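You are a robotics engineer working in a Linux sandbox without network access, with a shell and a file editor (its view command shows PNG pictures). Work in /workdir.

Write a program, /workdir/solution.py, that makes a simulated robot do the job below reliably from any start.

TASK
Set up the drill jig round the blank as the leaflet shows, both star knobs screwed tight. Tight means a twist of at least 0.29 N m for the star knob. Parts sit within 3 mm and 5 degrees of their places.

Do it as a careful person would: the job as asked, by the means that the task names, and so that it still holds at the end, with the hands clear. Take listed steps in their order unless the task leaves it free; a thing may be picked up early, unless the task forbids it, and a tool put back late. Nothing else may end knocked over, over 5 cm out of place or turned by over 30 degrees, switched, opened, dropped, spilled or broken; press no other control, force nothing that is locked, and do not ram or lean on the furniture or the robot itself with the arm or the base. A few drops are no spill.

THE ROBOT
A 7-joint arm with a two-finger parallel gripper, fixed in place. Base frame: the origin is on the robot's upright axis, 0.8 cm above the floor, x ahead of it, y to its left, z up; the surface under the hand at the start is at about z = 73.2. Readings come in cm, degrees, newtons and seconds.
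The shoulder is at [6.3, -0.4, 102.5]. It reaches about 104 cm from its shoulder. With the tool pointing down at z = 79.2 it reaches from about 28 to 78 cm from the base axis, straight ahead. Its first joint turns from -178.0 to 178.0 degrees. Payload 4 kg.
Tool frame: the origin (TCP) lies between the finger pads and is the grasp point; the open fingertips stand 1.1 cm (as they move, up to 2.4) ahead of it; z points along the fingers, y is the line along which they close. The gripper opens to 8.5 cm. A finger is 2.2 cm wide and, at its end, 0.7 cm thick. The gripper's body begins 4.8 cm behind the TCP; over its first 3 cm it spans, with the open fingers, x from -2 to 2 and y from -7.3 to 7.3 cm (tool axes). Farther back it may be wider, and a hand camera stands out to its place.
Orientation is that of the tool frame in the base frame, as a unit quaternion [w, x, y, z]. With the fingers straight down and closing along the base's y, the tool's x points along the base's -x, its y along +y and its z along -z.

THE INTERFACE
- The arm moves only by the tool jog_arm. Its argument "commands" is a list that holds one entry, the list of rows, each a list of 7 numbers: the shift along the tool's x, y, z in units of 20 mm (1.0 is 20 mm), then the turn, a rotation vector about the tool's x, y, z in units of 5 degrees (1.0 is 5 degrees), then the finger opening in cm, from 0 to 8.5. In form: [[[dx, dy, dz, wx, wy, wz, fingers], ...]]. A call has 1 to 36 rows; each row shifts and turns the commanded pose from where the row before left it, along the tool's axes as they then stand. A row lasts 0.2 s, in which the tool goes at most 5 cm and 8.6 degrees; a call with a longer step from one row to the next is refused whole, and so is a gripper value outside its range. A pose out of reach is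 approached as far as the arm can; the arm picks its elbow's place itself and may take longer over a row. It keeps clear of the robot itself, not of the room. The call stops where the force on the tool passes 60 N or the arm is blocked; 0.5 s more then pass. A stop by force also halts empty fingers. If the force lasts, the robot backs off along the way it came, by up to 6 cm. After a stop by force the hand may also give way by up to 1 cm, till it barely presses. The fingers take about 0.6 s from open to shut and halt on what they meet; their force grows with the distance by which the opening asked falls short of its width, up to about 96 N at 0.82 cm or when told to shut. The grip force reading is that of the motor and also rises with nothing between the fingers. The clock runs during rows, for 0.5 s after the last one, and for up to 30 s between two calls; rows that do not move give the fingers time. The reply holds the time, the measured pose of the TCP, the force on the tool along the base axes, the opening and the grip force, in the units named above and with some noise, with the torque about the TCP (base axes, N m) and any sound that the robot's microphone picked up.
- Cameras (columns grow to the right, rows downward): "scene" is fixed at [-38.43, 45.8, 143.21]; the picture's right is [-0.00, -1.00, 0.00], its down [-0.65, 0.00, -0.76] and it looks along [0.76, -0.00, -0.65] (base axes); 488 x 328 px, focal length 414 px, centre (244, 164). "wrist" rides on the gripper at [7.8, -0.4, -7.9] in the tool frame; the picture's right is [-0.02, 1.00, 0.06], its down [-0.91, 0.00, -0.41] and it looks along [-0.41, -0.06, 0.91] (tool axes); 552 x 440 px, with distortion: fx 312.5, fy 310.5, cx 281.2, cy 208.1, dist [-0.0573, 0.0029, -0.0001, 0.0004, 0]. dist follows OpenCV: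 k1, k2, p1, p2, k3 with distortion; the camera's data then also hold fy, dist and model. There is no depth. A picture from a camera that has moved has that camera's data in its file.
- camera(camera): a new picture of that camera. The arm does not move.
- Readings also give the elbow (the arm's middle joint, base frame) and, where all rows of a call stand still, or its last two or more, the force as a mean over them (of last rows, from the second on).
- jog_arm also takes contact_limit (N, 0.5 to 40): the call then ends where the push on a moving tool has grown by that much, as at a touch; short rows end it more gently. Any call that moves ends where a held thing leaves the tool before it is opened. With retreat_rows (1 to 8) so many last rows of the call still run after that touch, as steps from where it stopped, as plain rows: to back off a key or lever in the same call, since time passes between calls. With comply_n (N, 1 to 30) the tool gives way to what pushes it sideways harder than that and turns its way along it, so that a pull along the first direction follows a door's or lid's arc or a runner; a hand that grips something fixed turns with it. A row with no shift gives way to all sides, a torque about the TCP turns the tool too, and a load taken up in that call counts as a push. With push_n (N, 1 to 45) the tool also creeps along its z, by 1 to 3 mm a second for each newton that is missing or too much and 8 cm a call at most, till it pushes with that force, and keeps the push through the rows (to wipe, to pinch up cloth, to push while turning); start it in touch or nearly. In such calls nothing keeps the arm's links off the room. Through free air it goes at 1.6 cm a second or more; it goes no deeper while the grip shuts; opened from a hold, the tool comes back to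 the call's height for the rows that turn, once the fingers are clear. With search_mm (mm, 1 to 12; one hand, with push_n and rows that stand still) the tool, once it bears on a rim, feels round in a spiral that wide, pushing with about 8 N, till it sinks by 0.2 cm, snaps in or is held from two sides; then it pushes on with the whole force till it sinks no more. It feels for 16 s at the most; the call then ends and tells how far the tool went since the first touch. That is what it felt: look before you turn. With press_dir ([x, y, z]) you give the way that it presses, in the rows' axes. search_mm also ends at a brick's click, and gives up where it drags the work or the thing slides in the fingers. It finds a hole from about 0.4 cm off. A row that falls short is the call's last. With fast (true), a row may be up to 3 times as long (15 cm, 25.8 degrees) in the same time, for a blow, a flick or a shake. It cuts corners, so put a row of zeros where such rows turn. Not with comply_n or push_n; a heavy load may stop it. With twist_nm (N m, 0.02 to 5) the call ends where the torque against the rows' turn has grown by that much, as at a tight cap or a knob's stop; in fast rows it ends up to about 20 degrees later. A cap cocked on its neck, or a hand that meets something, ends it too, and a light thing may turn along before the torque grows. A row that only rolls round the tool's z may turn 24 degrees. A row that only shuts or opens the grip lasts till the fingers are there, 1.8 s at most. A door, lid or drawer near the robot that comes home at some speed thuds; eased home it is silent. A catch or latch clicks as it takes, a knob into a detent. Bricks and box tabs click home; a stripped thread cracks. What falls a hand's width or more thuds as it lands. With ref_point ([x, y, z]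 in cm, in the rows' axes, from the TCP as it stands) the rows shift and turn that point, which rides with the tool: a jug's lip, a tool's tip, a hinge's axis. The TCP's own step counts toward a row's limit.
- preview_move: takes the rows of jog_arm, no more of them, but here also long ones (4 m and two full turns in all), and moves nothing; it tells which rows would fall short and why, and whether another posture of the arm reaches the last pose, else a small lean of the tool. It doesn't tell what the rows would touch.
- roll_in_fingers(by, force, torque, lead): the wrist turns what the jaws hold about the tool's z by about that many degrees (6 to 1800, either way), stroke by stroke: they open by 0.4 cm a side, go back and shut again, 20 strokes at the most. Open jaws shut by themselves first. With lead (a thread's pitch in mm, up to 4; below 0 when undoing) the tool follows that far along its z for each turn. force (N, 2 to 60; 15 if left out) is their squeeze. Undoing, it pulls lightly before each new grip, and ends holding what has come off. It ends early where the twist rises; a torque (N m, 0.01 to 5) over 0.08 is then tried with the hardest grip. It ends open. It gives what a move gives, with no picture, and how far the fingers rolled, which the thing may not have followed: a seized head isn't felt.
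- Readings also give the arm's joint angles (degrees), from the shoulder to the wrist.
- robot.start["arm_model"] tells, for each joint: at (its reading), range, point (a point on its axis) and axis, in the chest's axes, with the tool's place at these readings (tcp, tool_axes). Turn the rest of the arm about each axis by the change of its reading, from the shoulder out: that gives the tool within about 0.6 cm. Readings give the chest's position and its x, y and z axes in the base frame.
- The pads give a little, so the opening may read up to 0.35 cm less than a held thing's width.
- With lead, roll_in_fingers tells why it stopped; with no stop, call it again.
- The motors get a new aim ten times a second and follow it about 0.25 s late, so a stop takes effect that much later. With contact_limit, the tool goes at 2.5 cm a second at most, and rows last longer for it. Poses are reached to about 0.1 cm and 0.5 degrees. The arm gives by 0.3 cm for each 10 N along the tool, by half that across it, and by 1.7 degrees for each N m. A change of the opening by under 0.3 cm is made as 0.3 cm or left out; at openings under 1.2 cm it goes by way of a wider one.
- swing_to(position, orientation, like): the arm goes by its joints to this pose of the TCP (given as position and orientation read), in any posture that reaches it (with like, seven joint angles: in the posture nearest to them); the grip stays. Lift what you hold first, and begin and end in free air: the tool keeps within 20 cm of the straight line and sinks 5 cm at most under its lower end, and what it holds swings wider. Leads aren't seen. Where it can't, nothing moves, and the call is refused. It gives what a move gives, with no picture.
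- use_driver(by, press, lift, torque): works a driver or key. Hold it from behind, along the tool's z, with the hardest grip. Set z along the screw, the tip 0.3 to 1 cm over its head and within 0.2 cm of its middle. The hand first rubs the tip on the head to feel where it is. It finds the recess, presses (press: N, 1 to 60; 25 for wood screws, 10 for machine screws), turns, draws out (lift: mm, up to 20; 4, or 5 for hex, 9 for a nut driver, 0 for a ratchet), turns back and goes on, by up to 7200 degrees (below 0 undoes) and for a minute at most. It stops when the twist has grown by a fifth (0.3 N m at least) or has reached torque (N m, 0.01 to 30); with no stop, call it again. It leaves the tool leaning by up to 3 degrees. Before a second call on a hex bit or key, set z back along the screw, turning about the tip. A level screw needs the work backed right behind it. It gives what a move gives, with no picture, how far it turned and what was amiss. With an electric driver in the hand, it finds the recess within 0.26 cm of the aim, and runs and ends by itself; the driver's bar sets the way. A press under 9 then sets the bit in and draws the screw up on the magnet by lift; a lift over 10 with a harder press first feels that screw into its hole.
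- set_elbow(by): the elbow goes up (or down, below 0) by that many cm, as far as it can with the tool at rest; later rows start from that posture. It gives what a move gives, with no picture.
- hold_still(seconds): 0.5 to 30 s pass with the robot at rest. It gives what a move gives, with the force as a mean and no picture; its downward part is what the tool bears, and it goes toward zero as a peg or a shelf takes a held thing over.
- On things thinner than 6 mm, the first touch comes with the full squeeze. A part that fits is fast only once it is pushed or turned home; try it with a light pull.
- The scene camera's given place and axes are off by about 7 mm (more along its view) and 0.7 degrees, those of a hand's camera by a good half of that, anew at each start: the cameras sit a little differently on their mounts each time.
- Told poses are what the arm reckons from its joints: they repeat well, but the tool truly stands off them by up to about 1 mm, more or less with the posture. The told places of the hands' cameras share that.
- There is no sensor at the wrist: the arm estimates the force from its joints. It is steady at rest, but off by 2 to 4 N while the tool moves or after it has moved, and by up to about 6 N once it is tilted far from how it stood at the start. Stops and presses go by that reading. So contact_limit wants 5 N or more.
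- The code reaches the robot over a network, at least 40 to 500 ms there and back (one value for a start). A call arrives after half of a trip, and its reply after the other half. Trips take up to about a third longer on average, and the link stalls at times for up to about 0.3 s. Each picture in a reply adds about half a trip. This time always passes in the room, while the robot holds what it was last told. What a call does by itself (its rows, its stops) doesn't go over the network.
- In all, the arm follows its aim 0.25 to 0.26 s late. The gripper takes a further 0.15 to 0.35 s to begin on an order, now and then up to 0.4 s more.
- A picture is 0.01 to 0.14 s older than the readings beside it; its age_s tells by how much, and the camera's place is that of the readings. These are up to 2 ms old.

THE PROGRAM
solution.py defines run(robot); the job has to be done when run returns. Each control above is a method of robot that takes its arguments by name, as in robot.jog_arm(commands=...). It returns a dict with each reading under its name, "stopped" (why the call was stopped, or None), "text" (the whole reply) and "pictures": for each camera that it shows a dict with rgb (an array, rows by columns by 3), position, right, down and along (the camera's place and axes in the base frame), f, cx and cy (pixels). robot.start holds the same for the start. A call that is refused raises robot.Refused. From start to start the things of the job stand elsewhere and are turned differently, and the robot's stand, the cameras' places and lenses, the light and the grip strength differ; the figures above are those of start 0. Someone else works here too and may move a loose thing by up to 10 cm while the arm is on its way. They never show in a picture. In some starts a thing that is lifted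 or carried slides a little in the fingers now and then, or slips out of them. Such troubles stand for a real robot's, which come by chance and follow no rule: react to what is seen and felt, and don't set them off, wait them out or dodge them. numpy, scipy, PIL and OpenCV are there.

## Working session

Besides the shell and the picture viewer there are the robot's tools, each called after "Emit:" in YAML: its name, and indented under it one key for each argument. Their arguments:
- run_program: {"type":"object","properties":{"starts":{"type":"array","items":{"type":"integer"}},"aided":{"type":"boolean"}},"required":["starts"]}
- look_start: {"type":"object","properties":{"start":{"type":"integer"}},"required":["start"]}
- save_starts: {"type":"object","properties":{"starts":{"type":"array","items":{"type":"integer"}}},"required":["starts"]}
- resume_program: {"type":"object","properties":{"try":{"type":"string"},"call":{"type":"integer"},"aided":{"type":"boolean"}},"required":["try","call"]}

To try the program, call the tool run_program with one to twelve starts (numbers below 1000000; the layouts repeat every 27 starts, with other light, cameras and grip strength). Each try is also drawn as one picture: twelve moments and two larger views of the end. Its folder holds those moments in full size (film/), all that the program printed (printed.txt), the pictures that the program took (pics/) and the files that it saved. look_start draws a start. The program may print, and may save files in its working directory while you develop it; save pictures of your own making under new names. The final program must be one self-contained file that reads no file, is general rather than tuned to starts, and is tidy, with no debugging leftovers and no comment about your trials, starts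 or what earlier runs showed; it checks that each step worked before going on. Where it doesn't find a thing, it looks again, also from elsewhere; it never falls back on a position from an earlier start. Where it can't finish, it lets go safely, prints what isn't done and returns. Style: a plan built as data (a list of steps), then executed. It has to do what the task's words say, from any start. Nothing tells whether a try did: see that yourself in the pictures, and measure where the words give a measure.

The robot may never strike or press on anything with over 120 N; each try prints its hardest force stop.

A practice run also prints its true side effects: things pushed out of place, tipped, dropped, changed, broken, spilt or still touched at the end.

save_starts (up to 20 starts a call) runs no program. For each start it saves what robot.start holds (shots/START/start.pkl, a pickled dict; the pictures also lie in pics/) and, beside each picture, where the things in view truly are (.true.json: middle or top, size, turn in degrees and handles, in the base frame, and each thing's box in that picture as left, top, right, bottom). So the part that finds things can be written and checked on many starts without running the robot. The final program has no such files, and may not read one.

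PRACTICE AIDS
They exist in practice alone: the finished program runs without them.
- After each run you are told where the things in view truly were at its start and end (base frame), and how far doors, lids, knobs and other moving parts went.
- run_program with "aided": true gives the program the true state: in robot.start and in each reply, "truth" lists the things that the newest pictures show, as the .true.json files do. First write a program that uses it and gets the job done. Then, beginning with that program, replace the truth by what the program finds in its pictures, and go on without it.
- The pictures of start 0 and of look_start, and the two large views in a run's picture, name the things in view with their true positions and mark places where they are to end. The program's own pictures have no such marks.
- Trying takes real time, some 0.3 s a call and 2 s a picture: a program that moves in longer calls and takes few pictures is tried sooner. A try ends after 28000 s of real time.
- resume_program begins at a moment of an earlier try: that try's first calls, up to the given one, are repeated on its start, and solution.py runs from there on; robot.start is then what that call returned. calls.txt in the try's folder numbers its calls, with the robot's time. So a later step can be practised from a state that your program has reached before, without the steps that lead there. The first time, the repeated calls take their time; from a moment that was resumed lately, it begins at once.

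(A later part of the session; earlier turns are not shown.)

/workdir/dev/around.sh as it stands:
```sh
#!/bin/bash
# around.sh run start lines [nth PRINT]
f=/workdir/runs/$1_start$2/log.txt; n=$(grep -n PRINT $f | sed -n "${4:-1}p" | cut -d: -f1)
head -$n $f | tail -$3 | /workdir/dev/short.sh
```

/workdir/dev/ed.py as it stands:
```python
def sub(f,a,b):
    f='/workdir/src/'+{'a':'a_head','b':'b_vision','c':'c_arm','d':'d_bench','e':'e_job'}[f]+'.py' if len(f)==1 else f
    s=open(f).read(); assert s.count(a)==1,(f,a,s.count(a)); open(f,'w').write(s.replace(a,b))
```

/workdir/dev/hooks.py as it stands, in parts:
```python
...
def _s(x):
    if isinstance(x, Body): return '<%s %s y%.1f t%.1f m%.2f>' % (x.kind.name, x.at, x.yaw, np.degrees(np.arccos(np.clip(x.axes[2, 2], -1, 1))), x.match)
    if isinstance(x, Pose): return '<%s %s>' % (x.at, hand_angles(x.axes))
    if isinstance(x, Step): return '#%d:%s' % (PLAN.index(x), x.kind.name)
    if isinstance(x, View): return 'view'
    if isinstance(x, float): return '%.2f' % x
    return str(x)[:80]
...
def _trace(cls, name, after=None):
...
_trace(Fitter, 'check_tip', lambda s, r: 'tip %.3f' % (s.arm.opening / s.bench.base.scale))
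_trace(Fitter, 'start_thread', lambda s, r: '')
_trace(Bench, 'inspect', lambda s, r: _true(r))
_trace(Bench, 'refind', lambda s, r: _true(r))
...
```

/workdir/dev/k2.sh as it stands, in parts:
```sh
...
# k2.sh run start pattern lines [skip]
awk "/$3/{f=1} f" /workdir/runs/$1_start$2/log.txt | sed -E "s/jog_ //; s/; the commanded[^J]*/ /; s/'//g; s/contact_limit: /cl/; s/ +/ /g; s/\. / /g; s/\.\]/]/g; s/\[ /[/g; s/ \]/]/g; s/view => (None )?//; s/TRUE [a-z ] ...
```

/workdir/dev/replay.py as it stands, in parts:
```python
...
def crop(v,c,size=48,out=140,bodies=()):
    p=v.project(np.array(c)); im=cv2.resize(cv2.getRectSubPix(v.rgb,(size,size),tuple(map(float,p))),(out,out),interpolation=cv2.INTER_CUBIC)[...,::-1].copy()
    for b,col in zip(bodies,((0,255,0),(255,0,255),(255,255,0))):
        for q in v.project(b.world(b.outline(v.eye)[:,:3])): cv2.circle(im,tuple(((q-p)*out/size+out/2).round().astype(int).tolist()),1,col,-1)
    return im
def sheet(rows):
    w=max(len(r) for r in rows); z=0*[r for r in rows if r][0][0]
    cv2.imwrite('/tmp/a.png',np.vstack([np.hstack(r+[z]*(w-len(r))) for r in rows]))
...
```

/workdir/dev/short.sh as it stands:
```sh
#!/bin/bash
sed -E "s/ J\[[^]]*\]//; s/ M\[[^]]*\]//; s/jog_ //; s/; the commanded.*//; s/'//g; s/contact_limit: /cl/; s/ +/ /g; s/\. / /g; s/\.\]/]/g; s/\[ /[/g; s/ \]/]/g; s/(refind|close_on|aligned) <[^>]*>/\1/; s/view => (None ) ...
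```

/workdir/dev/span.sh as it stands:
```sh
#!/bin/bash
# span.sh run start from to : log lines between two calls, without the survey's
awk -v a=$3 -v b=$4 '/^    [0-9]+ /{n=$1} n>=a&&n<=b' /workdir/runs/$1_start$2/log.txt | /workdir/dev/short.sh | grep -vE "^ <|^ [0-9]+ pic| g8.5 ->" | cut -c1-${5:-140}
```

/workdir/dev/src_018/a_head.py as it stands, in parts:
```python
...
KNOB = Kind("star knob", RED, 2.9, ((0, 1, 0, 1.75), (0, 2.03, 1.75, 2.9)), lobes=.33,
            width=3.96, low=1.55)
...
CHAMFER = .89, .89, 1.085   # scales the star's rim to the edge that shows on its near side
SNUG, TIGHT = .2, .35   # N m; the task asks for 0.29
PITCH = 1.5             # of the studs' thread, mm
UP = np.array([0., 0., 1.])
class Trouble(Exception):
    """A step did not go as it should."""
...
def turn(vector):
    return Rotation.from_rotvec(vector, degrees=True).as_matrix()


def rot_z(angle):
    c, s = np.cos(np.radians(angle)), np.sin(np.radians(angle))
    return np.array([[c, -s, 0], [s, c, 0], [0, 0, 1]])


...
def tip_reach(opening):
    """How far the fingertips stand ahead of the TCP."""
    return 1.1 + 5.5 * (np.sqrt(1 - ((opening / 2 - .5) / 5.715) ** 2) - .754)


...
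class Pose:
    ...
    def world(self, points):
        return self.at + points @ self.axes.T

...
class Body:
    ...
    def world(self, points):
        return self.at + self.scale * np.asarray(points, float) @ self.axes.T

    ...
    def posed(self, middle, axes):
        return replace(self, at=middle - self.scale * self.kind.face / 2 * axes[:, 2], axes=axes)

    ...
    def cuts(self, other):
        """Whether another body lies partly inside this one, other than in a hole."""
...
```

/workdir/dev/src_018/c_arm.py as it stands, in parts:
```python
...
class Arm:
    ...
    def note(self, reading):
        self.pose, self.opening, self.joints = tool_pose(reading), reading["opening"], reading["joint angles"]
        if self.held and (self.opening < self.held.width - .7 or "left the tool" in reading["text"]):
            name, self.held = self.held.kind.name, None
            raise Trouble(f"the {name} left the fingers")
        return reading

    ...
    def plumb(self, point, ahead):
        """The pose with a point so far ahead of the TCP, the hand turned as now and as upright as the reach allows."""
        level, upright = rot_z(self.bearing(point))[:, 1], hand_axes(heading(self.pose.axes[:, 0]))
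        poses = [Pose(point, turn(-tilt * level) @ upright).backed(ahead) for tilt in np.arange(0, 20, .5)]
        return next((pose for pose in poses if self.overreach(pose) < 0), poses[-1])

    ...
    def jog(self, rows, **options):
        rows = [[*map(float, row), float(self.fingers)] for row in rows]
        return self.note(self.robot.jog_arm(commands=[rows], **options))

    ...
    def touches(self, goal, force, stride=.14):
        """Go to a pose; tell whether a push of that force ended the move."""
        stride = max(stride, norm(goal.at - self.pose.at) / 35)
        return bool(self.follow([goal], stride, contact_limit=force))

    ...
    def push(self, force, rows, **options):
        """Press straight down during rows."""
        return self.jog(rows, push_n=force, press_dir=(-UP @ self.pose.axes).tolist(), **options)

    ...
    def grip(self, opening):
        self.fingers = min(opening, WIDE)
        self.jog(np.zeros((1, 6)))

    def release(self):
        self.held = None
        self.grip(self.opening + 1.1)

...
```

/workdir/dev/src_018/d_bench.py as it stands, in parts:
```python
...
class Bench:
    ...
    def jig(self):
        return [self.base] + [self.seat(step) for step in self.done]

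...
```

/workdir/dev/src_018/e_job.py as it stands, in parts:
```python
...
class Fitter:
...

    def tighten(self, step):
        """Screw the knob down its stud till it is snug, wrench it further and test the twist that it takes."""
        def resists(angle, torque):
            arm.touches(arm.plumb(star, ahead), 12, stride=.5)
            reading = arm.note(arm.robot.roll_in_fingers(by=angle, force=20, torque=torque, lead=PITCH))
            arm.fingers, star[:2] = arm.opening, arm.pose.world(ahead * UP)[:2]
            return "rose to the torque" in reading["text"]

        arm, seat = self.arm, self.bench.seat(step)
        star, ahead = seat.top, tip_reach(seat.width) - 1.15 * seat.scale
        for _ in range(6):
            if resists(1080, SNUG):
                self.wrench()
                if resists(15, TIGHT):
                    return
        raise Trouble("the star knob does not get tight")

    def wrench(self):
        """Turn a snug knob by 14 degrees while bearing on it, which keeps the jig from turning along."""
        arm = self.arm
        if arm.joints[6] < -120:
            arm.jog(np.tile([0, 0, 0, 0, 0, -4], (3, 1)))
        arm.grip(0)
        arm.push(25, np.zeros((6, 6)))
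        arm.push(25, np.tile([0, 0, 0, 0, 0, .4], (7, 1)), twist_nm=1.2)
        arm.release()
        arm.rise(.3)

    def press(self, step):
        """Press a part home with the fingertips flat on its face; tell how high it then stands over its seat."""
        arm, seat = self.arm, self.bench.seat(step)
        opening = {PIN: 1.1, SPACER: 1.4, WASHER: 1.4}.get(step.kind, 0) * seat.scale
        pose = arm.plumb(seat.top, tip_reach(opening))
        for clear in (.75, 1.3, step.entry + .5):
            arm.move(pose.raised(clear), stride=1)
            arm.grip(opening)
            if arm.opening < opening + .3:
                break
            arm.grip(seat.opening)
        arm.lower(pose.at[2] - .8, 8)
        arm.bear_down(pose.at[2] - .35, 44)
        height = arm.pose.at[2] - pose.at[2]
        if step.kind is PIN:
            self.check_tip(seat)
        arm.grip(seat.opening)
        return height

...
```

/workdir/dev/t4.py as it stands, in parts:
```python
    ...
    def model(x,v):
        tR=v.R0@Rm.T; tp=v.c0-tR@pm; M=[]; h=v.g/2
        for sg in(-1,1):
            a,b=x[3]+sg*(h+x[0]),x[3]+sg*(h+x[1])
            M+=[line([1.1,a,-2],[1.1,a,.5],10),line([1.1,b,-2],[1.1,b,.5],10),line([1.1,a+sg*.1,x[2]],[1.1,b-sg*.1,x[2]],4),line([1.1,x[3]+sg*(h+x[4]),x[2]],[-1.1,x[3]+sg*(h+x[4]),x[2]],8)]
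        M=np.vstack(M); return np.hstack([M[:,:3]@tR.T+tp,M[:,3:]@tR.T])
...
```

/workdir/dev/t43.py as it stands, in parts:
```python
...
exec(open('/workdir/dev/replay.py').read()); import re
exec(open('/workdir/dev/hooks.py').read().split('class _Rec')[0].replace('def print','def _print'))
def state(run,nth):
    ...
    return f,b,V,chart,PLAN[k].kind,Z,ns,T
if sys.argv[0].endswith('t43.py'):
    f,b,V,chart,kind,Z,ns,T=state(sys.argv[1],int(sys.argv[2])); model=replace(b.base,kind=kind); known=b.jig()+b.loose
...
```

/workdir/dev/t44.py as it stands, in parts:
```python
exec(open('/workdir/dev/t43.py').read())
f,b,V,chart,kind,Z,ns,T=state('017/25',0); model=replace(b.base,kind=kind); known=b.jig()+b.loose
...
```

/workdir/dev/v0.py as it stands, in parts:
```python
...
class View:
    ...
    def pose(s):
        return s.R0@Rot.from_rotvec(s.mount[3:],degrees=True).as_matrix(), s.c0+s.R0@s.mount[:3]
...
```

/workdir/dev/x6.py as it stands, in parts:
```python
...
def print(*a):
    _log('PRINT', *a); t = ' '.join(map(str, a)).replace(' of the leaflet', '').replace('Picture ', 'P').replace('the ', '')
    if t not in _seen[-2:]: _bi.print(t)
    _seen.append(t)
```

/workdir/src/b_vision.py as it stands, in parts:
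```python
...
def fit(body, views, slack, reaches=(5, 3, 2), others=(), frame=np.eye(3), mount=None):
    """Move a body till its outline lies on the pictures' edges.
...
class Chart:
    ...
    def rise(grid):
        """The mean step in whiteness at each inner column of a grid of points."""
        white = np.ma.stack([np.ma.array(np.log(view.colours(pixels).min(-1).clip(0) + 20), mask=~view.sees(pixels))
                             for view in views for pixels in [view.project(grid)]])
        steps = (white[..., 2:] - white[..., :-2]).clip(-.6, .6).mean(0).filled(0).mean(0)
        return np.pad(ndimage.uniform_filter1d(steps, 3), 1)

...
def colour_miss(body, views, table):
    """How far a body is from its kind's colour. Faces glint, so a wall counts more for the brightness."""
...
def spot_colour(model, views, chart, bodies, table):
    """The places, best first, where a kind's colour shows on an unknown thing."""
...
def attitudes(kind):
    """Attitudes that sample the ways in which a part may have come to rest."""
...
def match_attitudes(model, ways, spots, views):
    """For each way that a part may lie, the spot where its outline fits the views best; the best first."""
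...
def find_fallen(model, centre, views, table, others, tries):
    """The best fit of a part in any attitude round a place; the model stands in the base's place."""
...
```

```bash
cd /workdir && dev/span.sh 017 29 441 460 | cut -c1-170; dev/around.sh 018 104 60 | grep -v ' pic \|^ *<' | cut -c1-170 | head -70
```

```text
 441 t1089 roll n1 g0.0 {by: 1080, force: 20, torque: 0.15, lead: 1.5} -> <[40.27 47.46 84.64] [-7.11 -0.25 0.33]> F[-0 -1 0] op6.01/0 the t
 442 t1090 n1 g0.0 -> <[40.27 47.46 84.65] [-6.99 -0.26 0.44]> F[1 1 0] op3.99/44 
 443 t1092 n6 g0.0 {push_n: 25} -> <[40.27 47.46 84.65] [-6.99 -0.25 0.33]> F[-6 -10 29] op3.99/43 
 444 t1096 n30 g0.0 {push_n: 25, twist_nm: 0.6} -> <[40.26 47.44 84.62] [-25.54 -0.05 0.22]> F[-1 -4 0] op3.99/44 in row 11: the torque grew
 445 t1098 n1 g5.1 -> <[40.25 47.43 84.63] [-25.54 -0.08 0.34]> F[0 1 1] op5.12/0 
 446 t1099 n3 g5.1 -> <[40.24 47.42 84.62] [-25.54 -0.08 0.34]> F[0 1 1] op5.12/0 
AGAIN
 447 t1099 n1 g5.1 -> <[40.37 47.41 85.08] [-25.18 -0.07 0.34]> F[0 1 0] op5.12/0 
 448 t1101 n1 g0.0 -> <[40.29 47.37 85.08] [-25.29 -0.2 -0.16]> F[-2 -5 2] op3.99/44 
 449 t1103 n6 g0.0 {push_n: 25} -> <[40.28 47.37 85.05] [-25.18 -0.12 -0.5]> F[-8 -13 29] op3.99/45 
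 450 t1104 n4 g0.0 {push_n: 25} -> <[40.29 47.38 85.03] [-26.02 -0.07 -0.72]> F[-8 -12 27] op3.99/44 
 451 t1106 n4 g0.0 {push_n: 25} -> <[40.29 47.37 85.01] [-28.02 -0.08 -0.61]> F[-7 -11 22] op3.99/44 
 452 t1107 n4 g0.0 {push_n: 25} -> <[40.29 47.37 84.98] [-29.91 -0.21 -0.53]> F[-7 -12 21] op4.03/44 
 453 t1108 n4 g0.0 {push_n: 25} -> <[40.25 47.37 84.96] [-31.91 -0.06 -0.61]> F[-8 -13 28] op4.03/43 
 454 t1110 n4 g0.0 {push_n: 25} -> <[40.25 47.37 84.94] [-33.36 -0.2 -0.54]> F[-5 -8 27] op4.03/44 
 455 t1111 n4 g0.0 {push_n: 25} -> <[40.24 47.37 84.91] [-35.53 -0.08 -0.51]> F[-6 -11 23] op4.03/44 
 456 t1113 n4 g0.0 {push_n: 25} -> <[40.29 47.34 84.89] [-37.45 -0.22 -0.44]> F[-3 -8 21] op4.03/44 
 457 t1115 n1 g5.1 -> <[40.27 47.33 84.87] [-37.45 -0.07 -0.51]> F[0 0 0] op5.17/0 
 458 t1116 n3 g5.1 -> <[40.27 47.33 84.9] [-37.45 -0.11 -0.4]> F[0 0 0] op5.17/0 
 459 t1117 n3 g5.1 -> <[40.27 47.5 87.43] [-39.41 -0.08 0.22]> F[1 -0 -0] op5.17/0 
 460 t1118 n1 g5.1 -> <[40.31 47.22 88.87] [-37.45 -0.18 -0.54]> F[0 2 -1] op5.17/0 
 231 t385 n2 g0.0 -> <[42.98 48.8 82.85] [126.51 0.11 -0.97]> F[-6 -7 47] op0.00/46 
 232 t386 n2 g0.0 -> <[43.01 48.82 82.86] [126.51 -0 0.26]> F[0 2 1] op0.00/45 
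 233 t388 n1 g5.4 -> <[43 48.82 82.78] [126.51 -0 0.26]> F[1 -0 1] op5.44/0 
 press #7:bush plate => -0.02 ERR [-0.14 0.19 0.02] tilt 0 yaw 126.0
attempt #8:gold bush
pick <gold bush [43.64 61.45 74.45] y38.9 t0.0 m0.89> #8:gold bush
 234 t391 n11 g4.5 -> <[43.63 61.43 83.02] [74.96 4.1 -0.11]> F[-2 1 2] op4.43/0 
 refind <gold bush [43.6 61.47 74.45] y38.9 t0.0 m0.84> ERR [0.1 -0.03 -0.05] tilt 0 yaw -59.0
 236 t393 n4 g3.5 {cl12} -> <[43.62 61.42 81.3] [74.96 4.01 -0.04]> F[-0 2 1] op3.44/0 
 237 t395 n8 g3.5 {cl12} -> <[43.61 61.43 78.42] [74.96 4.01 -0.04]> F[-0 -0 2] op3.44/0 
 238 t396 n1 g0.0 -> <[43.62 61.45 78.48] [74.96 4.1 -0.11]> F[0 -0 2] op2.16/55 
 close_on => None <gold bush [-0.27 -0 4.02] y36.2 t175.9 m0.84>
insert #8:gold bush
 239 t400 n16 g0.0 -> <[45.61 45.29 85.47] [54.15 3.9 0.07]> F[-1 2 0] op2.16/56 
 see_held <gold bush [-0.35 0.01 4.02] y36.2 t175.9 m0.73><gold bush [45.57 45.23 81.43] y18.1 t0.2 m0.73>ERR [0.08 -0.07 -0.07] tilt 0 yaw -80.0
 track_<base [43.23 48.48 74.45] y126.4 t0.0 m0.98> ERR [0.03 -0.12 -0.05] tilt 0 yaw -54.0
 241 t401 n1 g0.0 -> <[45.84 45.02 85.27] [54.15 3.9 0.07]> F[-1 1 1] op2.16/56 
 242 t405 n15 g0.0 {cl8} -> <[45.82 45 83.31] [54.15 3.9 0.07]> F[-1 0 1] op2.16/55 
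 243 t407 n8 g0.0 {cl12} -> <[45.86 45.06 83.24] [54.15 3.9 0.07]> F[-0 0 1] op2.16/56 as was asked
 244 t408 n1 g3.3 -> <[45.86 45.06 83.24] [54.15 3.9 0.07]> F[-0 0 1] op3.23/0 
 245 t409 n3 g3.3 -> <[45.85 45.01 87.19] [54.15 3.9 0.07]> F[-2 2 1] op3.23/0 
 track_<base [43.27 48.55 74.45] y126.4 t0.0 m0.99> ERR [0.07 -0.05 -0.05] tilt 0 yaw -54.0
 proud #8:gold bush => -0.05 ERR [0.05 -0.05 0.01] tilt 0 yaw -80.0
attempt #9:gold bush
pick <gold bush [28.38 65.39 74.45] y38.9 t0.0 m0.85> #9:gold bush
 247 t413 n11 g4.5 -> <[28.37 65.36 83] [69.06 -0.06 -0.09]> F[0 2 1] op4.43/0 
 refind <gold bush [28.36 65.38 74.45] y38.9 t0.0 m0.86> ERR [0.06 -0.02 -0.05] tilt 0 yaw 178.0
 249 t415 n4 g3.5 {cl12} -> <[28.34 65.34 81.41] [69.06 -0.06 -0.09]> F[-1 0 1] op3.44/0 
 250 t417 n8 g3.5 {cl12} -> <[28.39 65.44 78.38] [68.65 -0.06 -0.09]> F[-2 2 1] op3.44/0 
 251 t418 n1 g0.0 -> <[28.33 65.45 78.55] [68.65 0.19 0.28]> F[-1 0 2] op2.16/55 
 close_on => None <gold bush [-0.06 0 4.1] y29.8 t179.8 m0.86>
insert #9:gold bush
 252 t423 n21 g0.0 -> <[40.72 52.07 85.45] [60.26 0.1 -0.06]> F[1 0 1] op2.16/56 
 see_held <gold bush [-0.12 0 4.1] y29.8 t179.8 m0.69><gold bush [40.67 51.97 81.35] y30.5 t0.1 m0.69>ERR [0.07 -0.13 -0.05] tilt 0 yaw 170.0
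 track_<base [43.27 48.54 74.46] y126.5 t0.0 m0.99> ERR [0.07 -0.06 -0.04] tilt 0 yaw -54.0
 254 t424 n1 g0.0 -> <[40.74 52.16 85.35] [60.26 -0.06 -0.1]> F[1 1 1] op2.16/56 
 255 t428 n15 g0.0 {cl8} -> <[40.73 52.12 83.36] [60.26 -0.06 -0.1]> F[0 1 1] op2.16/55 
 256 t430 n8 g0.0 {cl12} -> <[40.75 52.14 83.3] [60.26 0.1 -0.06]> F[0 2 3] op2.16/55 as was asked
 257 t431 n1 g3.3 -> <[40.75 52.13 83.3] [60.26 0.1 -0.06]> F[0 3 3] op3.28/0 
 258 t432 n3 g3.3 -> <[40.72 52.17 87.33] [60.26 0.1 -0.06]> F[-1 2 1] op3.32/0 
 track_<base [43.29 48.53 74.46] y126.5 t0.0 m1.00> ERR [0.09 -0.07 -0.04] tilt 0 yaw -54.0
 proud #9:gold bush => -0.09 ERR [0.11 -0.18 0.01] tilt 0 yaw 170.0
attempt #10:black bush
pick <black bush [59.02 37.83 74.45] y38.9 t0.0 m0.94> #10:black bush
 260 t436 n10 g4.8 -> <[59.03 37.77 82.82] [32.77 -0 0]> F[1 1 0] op4.81/0 
 refind <black bush [58.92 37.76 74.45] y0.0 t0.0 m0.78> ERR [0.02 -0.14 -0.05] tilt 0 yaw 113.0
 262 t438 n4 g3.8 {cl12} -> <[58.94 37.81 81.48] [32.88 -0 0]> F[-1 2 1] op3.80/0 
 263 t440 n8 g3.8 {cl12} -> <[58.94 37.75 78.43] [32.88 -0 0]> F[0 0 -0] op3.80/0 
 264 t441 n1 g0.0 -> <[58.94 37.75 78.43] [32.88 -0 0]> F[0 0 0] op2.44/56 
 close_on => None <black bush [-0.01 -0 3.98] y32.9 t180.0 m0.78>
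insert #10:black bush
 265 t444 n18 g0.0 -> <[54.12 44.86 82.41] [73.49 0.05 -0.32]> F[0 0 0] op0.00/44 stopped in row 8: the held thing left the tool
PRINT Picture 7 of the leaflet: the black bush left the fingers.
```

```bash
cd /workdir && python3 - <<'E'
exec(open('dev/ed.py').read())
s=open('src/e_job.py').read()
i=s.index('    def tighten(self, step):'); j=s.index('    def press(self, step):')
s=s[:i]+'''    def tighten(self, step):
        """Screw the knob down its stud till it is snug, then wrench it tight."""
        arm, seat = self.arm, self.bench.seat(step)
        star, ahead = seat.top, tip_reach(seat.width) - 1.15 * seat.scale
        for _ in range(20):
            arm.touches(arm.plumb(star, ahead), 12, stride=.5)
            reading = arm.note(arm.robot.roll_in_fingers(by=1080, force=20, torque=SNUG, lead=PITCH))
            arm.fingers, star[:2] = arm.opening, arm.pose.world(ahead * UP)[:2]
            if reading["stopped"] and self.wrench() > TIGHT:
                return
        raise Trouble("the star knob does not get tight")

    def wrench(self):
        """Turn the knob by small steps and tell the twist it takes. Bearing on it keeps the jig from turning along."""
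        arm, twists = self.arm, []
        if arm.joints[6] < -110:
            arm.jog(np.tile([0, 0, 0, 0, 0, -4], (3, 1)))
        arm.grip(0)
        arm.push(30, np.zeros((6, 6)))
        for count in range(1, 19):
            twists.append(arm.push(30, np.outer([1, 0, 0], [0, 0, 0, 0, 0, .4]))["moment"][2])
            twist = sum(twists[-4:]) / 4
            if twist > 1.4 * TIGHT or (count > 7 and twist < .4 * TIGHT):
                break
        arm.release()
        arm.rise(2)
        return twist

'''+s[j:]
open('src/e_job.py','w').write(s)
sub('a','SNUG, TIGHT = .2, .35 ','SNUG, TIGHT = .08, .4 ')
sub('dev/hooks.py',"_trace(Fitter, 'start_thread', lambda s, r: '')","_trace(Fitter, 'start_thread', lambda s, r: '')\n_trace(Fitter, 'wrench', lambda s, r: '')")
E
awk '/^PRINT/{p=1} p' runs/018_start104/log.txt | grep -v ' pic \|^ *<\|jog_ n[0-9]* g8.5' | sed -E "s/'//g; s/ J\[.*//; s/ M\[[^]]*\]//; s/  +/ /g; s/\[ /[/g; s/jog_ //; s/black bush/bb/g; s/TRUE black drill bush//; s/contact_limit: /cl/" | cut -c1-190 | head -90; python3 dev/tr.py 018/104 'black drill' | cut -c1-100
```

```text
PRINT Picture 7 of the leaflet: the bb left the fingers.
let_go
 266 t445 n1 g1.1 -> <[54.1 44.86 82.4 ] [73.42 0.02 -0.16]> F[0. 1. 0.] op1.07/0 
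 267 t447 n6 g1.1 -> <[54.06 44.83 92.43] [73.42 0.02 -0.16]> F[2. 1. 2.] op1.07/0 
 286 t494 set_ n1 g0.0 {by: 30} -> <[59.02 43.97 91.46] [-59.23 0.1 0.06]> F[-1. 1. -1.] op8.48/0 SHORT
 inspect <bb [56.31 44.6 79.05] y144.6 t111.2 m0.37> => <bb [56.05 45.96 77.24] y143.7 t110.9 m0.55>  err [-0.81 0.43 3.34] tilt 75 yaw 132.0
 survey => None 
attempt #10:bb
pick <bb [56.05 45.96 77.24] y143.7 t110.9 m0.55> #10:bb
 291 t525 n36 g4.8 -> <[57.82 43.72 89.5 ] [-28.75 -44.68 26.86]> F[-1. 2. 1.] op4.77/0 
 292 t527 n2 g4.8 -> <[57.83 43.58 82.43] [-29.14 -44.94 26.81]> F[-2. 1. 2.] op4.77/0 
 refind <bb [56.05 45.96 77.24] y143.7 t110.9 m0.55> view => None 
PRINT Picture 7 of the leaflet: the bb is not where it was.
let_go
 294 t529 n6 g4.8 -> <[57.75 43.65 92.53] [-29.22 -44.82 26.69]> F[-2. 3. 0.] op4.77/0 
 313 t577 set_ n1 g0.0 {by: 30} -> <[58.69 45.15 89.45] [-58.15 -0.1 -0.06]> F[-1. 2. -0.] op8.53/0 SHORT
 inspect <bb [56.02 45.91 77.01] y143.6 t112.8 m0.64> => <bb [57.42 45.92 75.31] y-72.0 t72.4 m0.51>  err [0.15 0.07 1.41] tilt 75 yaw 132.0
 320 t611 set_ n1 g0.0 {by: 30} -> <[58.6 45.23 89.41] [-58. 0.21 -0.14]> F[-2. 2. 0.] op8.53/0 SHORT
 inspect <bb [56.02 45.91 77.01] y143.6 t112.8 m0.64> => <bb [56.13 46.09 77.15] y143.7 t111.2 m0.50>  err [-0.73 0.57 3.25] tilt 75 yaw 132.0
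 survey => None 
attempt #10:bb
pick <bb [22.28 45.23 74.45] y38.9 t0.0 m0.91> #10:bb
 325 t627 n13 g4.8 -> <[22.33 45.33 82.97] [68.81 -0.09 0.06]> F[1. -0. 1.] op4.72/0 
 refind <bb [22.28 45.23 74.45] y38.9 t0.0 m0.91> view => <bb [22.28 45.2 74.45] y0.0 t0.0 m0.83>  err [0.08 -0. -0.05] tilt 0 yaw -22.0
 327 t629 n4 g3.8 {cl12} -> <[22.23 45.13 81.41] [68.81 -0.09 0.06]> F[0. 1. 0.] op3.72/0 
 328 t631 n8 g3.8 {cl12} -> <[22.3 45.28 78.35] [68.81 -0.09 0.06]> F[-0. -1. 1.] op3.72/0 
 329 t632 n1 g0.0 -> <[22.3 45.28 78.36] [68.81 -0.09 0.06]> F[-0. -1. 1.] op0.00/40 
PRINT Picture 7 of the leaflet: the fingers missed the bb.
let_go
 330 t634 n1 g1.1 -> <[22.3 45.28 78.36] [68.81 -0.09 0.06]> F[-0. -1. 1.] op1.07/0 
 331 t636 n8 g1.1 -> <[22.27 45.28 92.47] [68.81 -0.09 0.06]> F[-2. 1. 0.] op1.07/0 
 334 t642 set_ n1 g0.0 {by: 30} -> <[36.04 54.87 94.95] [38.97 30.25 -0.01]> F[0. 2. 0.] op8.53/0 SHORT
 351 t686 set_ n1 g0.0 {by: 30} -> <[33.11 49. 88.62] [-37.56 0.51 -0.07]> F[-1. 0. -0.] op8.53/0 SHORT
 inspect <bb [31.47 48.54 74.64] y0.0 t2.1 m0.92> => <bb [31.52 48.56 74.45] y-102.9 t0.0 m0.95>  err [0.12 -0.04 -0.05] tilt 0 yaw -22.0
 inspect <bb [31.69 48.82 78.12] y77.1 t165.2 m0.54> => <bb [31.46 48.54 78.29] y-180.0 t177.6 m0.49>  err [0.11 -0.07 3.79] tilt 0 yaw -22.0
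 inspect <bb [56.3 44.47 79.16] y144.2 t109.4 m0.48> => <bb [57.34 46.07 75.76] y-72.0 t72.0 m0.48>  err [0.01 0.2 1.86] tilt 75 yaw 132.0
 survey => None 
attempt #10:bb
pick <bb [31.52 48.56 74.45] y-102.9 t0.0 m0.95> #10:bb
 368 t753 n22 g4.8 -> <[31.55 48.62 82.74] [-7.34 0.02 -0.34]> F[-1. 1. -0.] op4.81/0 
 refind <bb [31.52 48.56 74.45] y-102.9 t0.0 m0.95> view => <bb [31.45 48.59 74.45] y-102.9 t0.0 m0.82>  err [0.05 -0.01 -0.05] tilt 0 yaw -22.0
 370 t755 n4 g3.8 {cl12} -> <[31.42 48.55 81.43] [-6.77 0.11 0.12]> F[-1. 2. 1.] op3.80/0 
 371 t757 n8 g3.8 {cl12} -> <[31.45 48.57 78.4 ] [-6.77 0.11 0.12]> F[0. 2. 2.] op3.80/0 
 372 t758 n1 g0.0 -> <[31.48 48.65 78.43] [-6.77 0.11 0.12]> F[-0. -0. -0.] op2.44/56 
 close_on <bb [31.45 48.59 74.45] y-102.9 t0.0 m0.82> => None <bb [-0.03 0. 3.98] y96.1 t179.9 m0.82>
insert #10:bb
 373 t763 n19 g0.0 -> <[44.14 47.37 85.41] [126.41 0.05 0.41]> F[1. 2. -1.] op2.44/55 
 see_held view => None <bb [0.04 0. 3.98] y96.1 t179.9 m0.51><bb [44.1 47.39 81.43] y30.3 t0.4 m0.51> err [0.2 -0.11 -0.07] tilt 0 yaw 111.0
 track_jig view => <jig base [43.28 48.51 74.44] y126.4 t0.0 m1.00> TRUE jig base err [0.08 -0.09 -0.06] tilt 0 yaw -54.0
 375 t764 n1 g0.0 -> <[44.12 47.32 85.29] [126.25 0.05 0.41]> F[1. 2. 0.] op2.44/56 
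 376 t768 n15 g0.0 {cl8} -> <[44.16 47.31 83.16] [126.25 0.05 0.41]> F[-0. 1. 1.] op2.44/56 
 377 t770 n7 g0.0 {cl12} -> <[44.19 47.35 83.16] [126.36 0.2 0.36]> F[-1. -0. 2.] op2.44/56 as was asked; the commanded pose now lies on the rows line, as far along as the tool got 
 378 t771 n1 g3.5 -> <[44.18 47.34 83.16] [126.36 0.2 0.36]> F[-1. -1. 2.] op3.53/0 
 379 t772 n3 g3.5 -> <[44.1 47.31 87.15] [126.25 0.2 0.36]> F[-1. 2. 0.] op3.53/0 
 track_jig view => <jig base [43.28 48.53 74.44] y126.4 t0.0 m1.00> TRUE jig base err [0.08 -0.07 -0.06] tilt 0 yaw -54.0
 proud #10:bb => -0.14  err [0.14 -0.13 0.01] tilt 0 yaw 111.0
attempt #11:bb
PRINT Picture 7 of the leaflet: no bb is in sight.
let_go
 381 t774 n3 g3.5 -> <[44.13 47.31 92.45] [126.25 0.2 0.36]> F[-0. 1. 0.] op3.53/0 
 386 t782 set_ n1 g0.0 {by: 30} -> <[25.93 69.73 94.56] [38.87 32.18 -0.28]> F[0. 1. 3.] op8.53/0 SHORT
 401 t823 set_ n1 g0.0 {by: 30} -> <[58.66 45.17 89.43] [-58.15 0.16 -0.04]> F[-0. 0. 0.] op8.53/0 SHORT
 inspect <bb [56.08 45.96 77.04] y143.3 t112.7 m0.66> => <bb [56.04 46.04 77.1 ] y143.7 t110.7 m0.54>  err [-0.81 0.52 3.2 ] tilt 75 yaw 132.0
 survey => None 
attempt #11:bb
PRINT Picture 7 of the leaflet: no bb is in sight.
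let_go
 409 t844 set_ n1 g0.0 {by: 30} -> <[36.08 54.81 94.88] [39.24 29.85 -0.18]> F[-0. 1. -0.] op8.53/0 SHORT
 426 t886 set_ n1 g0.0 {by: 30} -> <[60.17 43.09 91.08] [-60.67 -0.08 -0.31]> F[1. 0. 2.] op8.53/0 SHORT
 inspect <bb [58.87 42.21 77.78] y108.6 t64.9 m0.32> => <bb [57.49 45.97 75.42] y-72.9 t78.8 m0.48>  err [0.21 0.08 1.52] tilt 75 yaw 132.0
 433 t903 set_ n1 g0.0 {by: 30} -> <[41.79 47.4 93.05] [-45.69 0.13 -0.32]> F[-1. 0. -0.] op8.53/0 SHORT
 inspect <bb [40.97 47.86 80.47] y43.2 t102.4 m0.22> => <bb [37.59 47.84 77.72] y33.5 t88.0 m0.22> TRUE gold drill bush err [-2. -3.72 -1.48] tilt 0 yaw 170.0
 438 t914 set_ n1 g0.0 {by: 30} -> <[38.52 46.13 93.1 ] [153.99 -0.05 0.22]> F[0. 2. 1.] op8.53/0 SHORT
 441 t922 set_ n1 g0.0 {by: 30} -> <[43.32 45.58 92.87] [-48.16 -0. 0. ]> F[-0. -1. 0.] op8.53/0 SHORT
 inspect <bb [42.49 45.99 80.43] y36.0 t104.7 m0.19> => <bb [42.56 47.48 81.39] y-0.3 t53.3 m0.33>  err [-0.52 -0.29 2.19] tilt 0 yaw 111.0
 survey => None 
attempt #11:bb
PRINT Picture 7 of the leaflet: no bb is in sight.
let_go
 447 t937 set_ n1 g0.0 {by: 30} -> <[40.02 44.44 93.05] [151.87 0.08 0.14]> F[-0. -0. 0.] op8.53/0 SHORT
 452 t946 set_ n1 g0.0 {by: 30} -> <[25.89 69.71 94.66] [38.84 32.21 -0.15]> F[0. 0. 2.] op8.53/0 SHORT
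 467 t986 set_ n1 g0.0 {by: 30} -> <[60.24 43.05 90.84] [-60.51 -0.1 -0.06]> F[0. -0. -1.] op8.53/0 SHORT
 inspect <bb [58.83 42.23 77.58] y108.2 t66.4 m0.33> => <bb [56.16 45.58 77.9 ] y143.8 t113.3 m0.51>  err [-0.67 0.12 4. ] tilt 75 yaw 132.0
 474 t1003 set_ n1 g0.0 {by: 30} -> <[41.94 46.79 91.54] [-46.41 -0.17 -0.2 ]> F[0. 1. -0.] op8.53/0 SHORT
 inspect <bb [39.57 45.46 78.57] y52.4 t84.5 m0.23> => <bb [38.8 46.58 77.2 ] y35.9 t77.0 m0.18>  err [-4.27 -0.23 -2. ] tilt 0 yaw 111.0
 479 t1014 set_ n1 g0.0 {by: 30} -> <[38.69 45.55 91.52] [153.4 -0.17 -0.28]> F[-1. 1. 3.] op8.53/0 SHORT
 inspect <bb [41.84 46.42 84.36] y36.1 t113.1 m0.23> => <bb [42.3 47.67 85.29] y128.6 t161.5 m0.32>  err [-1.37 0. 6.09] tilt 0 yaw 111.0
 survey => None 
attempt #11:bb
PRINT Picture 7 of the leaflet: no bb is in sight.
0 black drill bush [58.9, 37.9, 75.7] 113.0 0 [74.5, 76.8]
0 black drill bush [22.2, 45.2, 75.7] -22.0 0 [74.5, 76.8]
265 black drill bush [57.7, 44.8, 75.7] 132.0 75 [73.9, 77.4]
327 black drill bush [30.5, 48.2, 75.7] -22.0 0 [74.5, 76.8]
328 black drill bush [31.4, 48.6, 75.7] -22.0 0 [74.5, 76.8]
373 black drill bush [44.0, 47.5, 82.7] 111.0 0 [81.5, 83.9]
376 black drill bush [44.0, 47.4, 80.4] 111.0 0 [79.2, 81.6]
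```

```bash
cd /workdir && cat dev/replay.py | head -70; grep -n ' pic \|inspect' runs/018_start104/log.txt | awk '{print $2,$3}' | tr '\n' ' ' | sed 's/ pic//g' | cut -c200-700
```

```text
# offline replay of a recorded run: R=records(dir); views(dir) gives (call number, View, truth)
exec(open('/workdir/dev/common.py').read())
def records(d):
    f=open(d+'/log.pkl','rb'); R=[]
    while True:
        try: R.append(pickle.load(f))
        except Exception: return R
def dec(o):
    o=dict(o); o['pictures']={c:{**p,'rgb':cv2.imdecode(p['rgb'],1)} for c,p in o.get('pictures',{}).items()}; return o
def pic(R,n): return dec(R[n][2])['pictures']['wrist']['rgb'][...,::-1].copy()
if __name__=='__main__' and len(sys.argv)>2 and sys.argv[0].endswith('replay.py'):
    ims=[]; cache={}
    for a in sys.argv[2:]:
        d,ns=a.split(':'); R=cache.setdefault(d,records(glob.glob('/workdir/runs/%s_start%s'%tuple(d.split('/')))[0]))
        for n in ns.split(','):
            im=pic(R,int(n)); cv2.putText(im,d+':'+n,(5,20),0,.7,(0,255,0),2); ims.append(im)
    c=min(len(ims),int(sys.argv[1])); ims+=[0*ims[0]]*(-len(ims)%c); im=np.vstack([np.hstack(ims[i:i+c]) for i in range(0,len(ims),c)])
    k=min(1,1500/im.shape[1]); cv2.imwrite('/tmp/a.png',cv2.resize(im,None,fx=k,fy=k,interpolation=cv2.INTER_AREA))
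def load(run):
    """mount, base, leaflet, {call: View}, {call: truth} of a recorded run"""
    R=records('/workdir/runs/%s_start%s'%tuple(run.split('/'))); st=dec(R[0][2]); m=Mount(st,st['pictures']['wrist']); P={}; T={}
    for i,(n,k,o) in enumerate(R):
        op=o.get('opening',None) if 'opening' in o else op
        if n=='camera' and k['camera']=='wrist': P[i]=(dec(o)['pictures']['wrist'],op); T[i]=o.get('truth')
    b=spot_base(View(st['pictures']['scene']),Chart([6,0],np.eye(3),100,100,.3),75.8); ks=list(P)
    V=[View(P[i][0],m,P[i][1]) for i in ks[:6]]
    base=calibrate(m,[s for s in [(v,outline_base(v,b.top)) for v in V] if s[1]])
    lf=find_leaflet(V,base,heading(base.at-[6,0,0]))
    class Lazy(dict):
        def __missing__(s,i): v=View(P[i][0],m,P[i][1]); v.mask(lf.points); v.rgb=P[i][0]['rgb']; return v
    Z=Lazy(); return m,base,lf,Table([Z[k] for k in ks[6:14]],Chart(lf.at-10*lf.axes[:,0],lf.axes,30,46,.12),base),ks,Z,T,R
def crop(v,c,size=48,out=140,bodies=()):
    p=v.project(np.array(c)); im=cv2.resize(cv2.getRectSubPix(v.rgb,(size,size),tuple(map(float,p))),(out,out),interpolation=cv2.INTER_CUBIC)[...,::-1].copy()
    for b,col in zip(bodies,((0,255,0),(255,0,255),(255,255,0))):
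        for q in v.project(b.world(b.outline(v.eye)[:,:3])): cv2.circle(im,tuple(((q-p)*out/size+out/2).round().astype(int).tolist()),1,col,-1)
    return im
def sheet(rows):
    w=max(len(r) for r in rows); z=0*[r for r in rows if r][0][0]
    cv2.imwrite('/tmp/a.png',np.vstack([np.hstack(r+[z]*(w-len(r))) for r in rows]))
def fallen(run,file='fallen'):
    d=pickle.load(open('/workdir/dev/%s.pkl'%file,'rb'))[run]; m=Mount(d['start'],d['start']['pictures']['wrist']); m.set_error(d['err']); lf=Leaflet(*d['lf']); V=[]
    for p in d['P']: v=View(p,m,8.5); v.mask(lf.points); v.rgb=p['rgb']; V.append(v)
    return Body(BASE,*d['base']),lf,Table(V[:8],Chart(lf.at-10*lf.axes[:,0],lf.axes,30,46,.12),Body(BASE,*d['base'])),V[:8],V[8:],d['T']
def mosaic(chart,views,z):
    lay=[chart.lay(v,z) for v in views]; w=np.array([b/(1+norm((chart.points-v.eye)[...,:2])) for (a,b),v in zip(lay,views)]).argmax(0)
    return np.take_along_axis(np.array([a*b[...,None] for a,b in lay]),w[None,...,None],0)[0].clip(0,255).astype(np.uint8)[...,::-1].copy()
def bench_of(run):
    """a Fitter on a kinematic stand-in with the bench as the run's first survey saw it (cached)"""
    import hashlib; m,base,lf,table,ks,Z,T,R=load(run); V=[Z[k] for k in ks[6:14]]; chart=Chart(lf.at-10*lf.axes[:,0],lf.axes,30,46,.12)
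    fn='/tmp/parts_%s.pkl'%run.replace('/','_'); K={k.name:k for k in NAME.values()}
    if not os.path.exists(fn): pickle.dump([(b.kind.name,b.at,b.axes,b.scale,b.match) for b in find_parts(V,chart,base,table,[s.kind for s in PLAN])],open(fn,'wb'))
    r,f=make(int(run.split('/')[1])%27); b=f.bench; b.base,b.leaflet,b.table=base,lf,table; b.loose=[Body(K[n],*a) for n,*a in pickle.load(open(fn,'rb'))]
    b.clutter=find_clutter(V,chart,[base]+b.loose,table); return r,f,V,chart
t <black 293 296 298 300 302 304 306 308 310 312 315 317 inspect <black 319 322 324 inspect <black 326 333 336 338 340 342 344 346 348 350 353 355 inspect <black 357 359 361 inspect <black 363 365 367 inspect <black 369 374 380 383 385 388 390 392 394 396 398 400 403 405 inspect <black 408 411 413 415 417 419 421 423 425 428 430 inspect <black 432 435 437 inspect <black 440 443 445 inspect <black 449 451 454 456 458 460 462 464 466 469 471 inspect <black 473 476 478 inspect <black 481 483 485 ins
```

```bash
cd /workdir && cat > dev/t53.py <<'E'
exec(open('/workdir/dev/t43.py').read().split("if sys.argv")[0])
f,b,V,chart,kind,Z,ns,T=state('018/104',1); model=replace(b.base,kind=kind); known=b.jig()+b.loose
W=[Z[n] for n in (312,315,317)]; c=np.array([57.7,44.8,75.7])
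good=fit(model.posed(c,rot_z(-72)@turn([0,75,0])),W,[.5,.5,.5,12,12,0],(5,3,2),known,rot_z(-72)@turn([0,75,0]))
bad=find_fallen(model,np.array([55.2,46.5,76.6]),W,b.table,known,16)
for x in good,bad: print(_s(x), fit(x,W,[.01],(2,),known).match, colour_miss(x,W,b.table),[o.cuts(x) for o in known if o.kind is KNOB])
print(spot_colour(model,V,chart,known,b.table)[:5]); print([_s(o) for o in known if o.kind is KNOB])
sheet([[crop(v,c,140,420) for v in W],[crop(v,c,140,420,[good,bad]) for v in W]])
E
python3 dev/t53.py
```

```text
PRINT Picture 7 of the leaflet: the black bush is not where it was. 10 5
<black bush [57.4  45.95 75.25] y-71.8 t72.2 m0.51> 0.5151834641010699 0.0 [np.False_, np.False_]
<black bush [56.01 46.   76.86] y144.0 t111.4 m0.48> 0.4562772855850965 0.0 [np.False_, np.False_]
[array([57.95, 44.41, 76.45]), array([42.26, 43.76, 80.95]), array([40.44, 58.03, 74.95]), array([47.18, 49.13, 79.45]), array([46.16, 51.54, 76.45])]
['<star knob [41.08 36.87 74.45] y41.5 t0.0 m0.86>', '<star knob [54.71 46.74 74.45] y38.1 t0.0 m0.84>']
```

View /tmp/a.png

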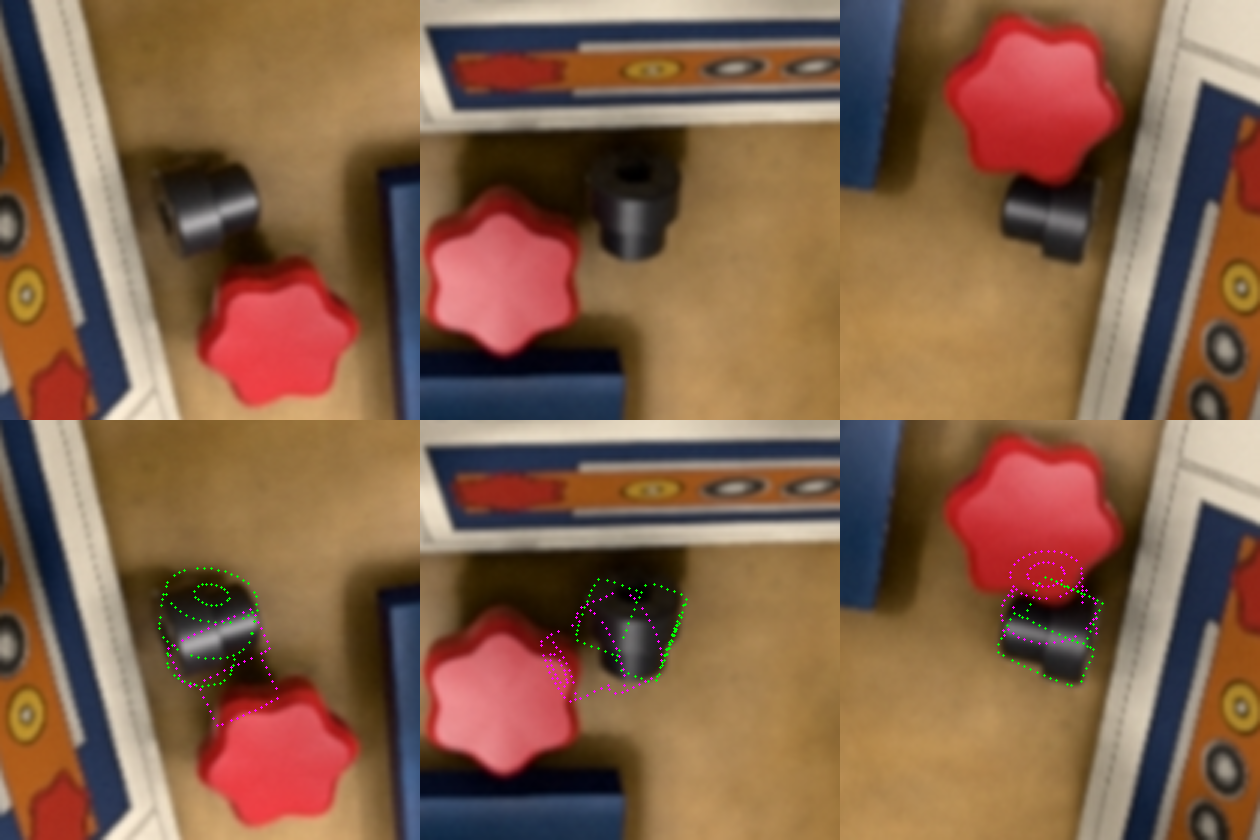

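```bash
cd /workdir && cat > dev/t53.py <<'E'
exec(open('/workdir/dev/t43.py').read().split("if sys.argv")[0])
f,b,V,chart,kind,Z,ns,T=state('018/104',1); model=replace(b.base,kind=kind); known=b.jig()+b.loose
c=np.array([57.7,44.8,75.7]); rows=[]
for g in (None,60,25):
    W=[Z[n] for n in (312,315,317)]
    if g:
        for v in W: v.image=np.float32((g+130)*np.log(1+v.image.clip(0)/g))
    A=rot_z(42)@turn([0,75,0]); good=fit(model.posed(c,A),W,[.5,.5,.5,12,12,0],(5,3,2),known,A)
    spots=c+(np.indices((21, 21, 21)).reshape(3, -1).T / 10 - 1) * (np.array([1.2, 1.2, 2.2]) + model.size / 3)
    M=match_attitudes(model,attitudes(kind),spots,W); F=[fit(x,W,[.5,.5,.5,12,12,0],(5,3,2),known,x.axes) for x in M[:16]]; bad=max(F,key=lambda x:x.match)
    print(g,_s(good),_s(bad),'rank',[i for i,x in enumerate(M) if x.axes[:,2]@A[:,2]>.96], round(M[0].match,2))
    rows.append([crop(v,c,90,300,[good,bad]) for v in W])
sheet(rows)
E
python3 dev/t53.py
```

```text
PRINT Picture 7 of the leaflet: the black bush is not where it was. 10 5
None <black bush [56.87 43.98 75.3 ] y42.1 t75.9 m0.67> <black bush [56.88 43.99 75.27] y35.7 t75.3 m0.66> rank [5, 17] 0.31
60 <black bush [56.82 43.98 75.37] y42.3 t77.3 m0.75> <black bush [56.82 43.98 75.34] y35.5 t76.9 m0.75> rank [3, 13] 0.35
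25 <black bush [56.81 43.98 75.35] y42.3 t77.2 m0.76> <black bush [56.81 43.98 75.31] y35.5 t77.2 m0.78> rank [2, 8] 0.36
```

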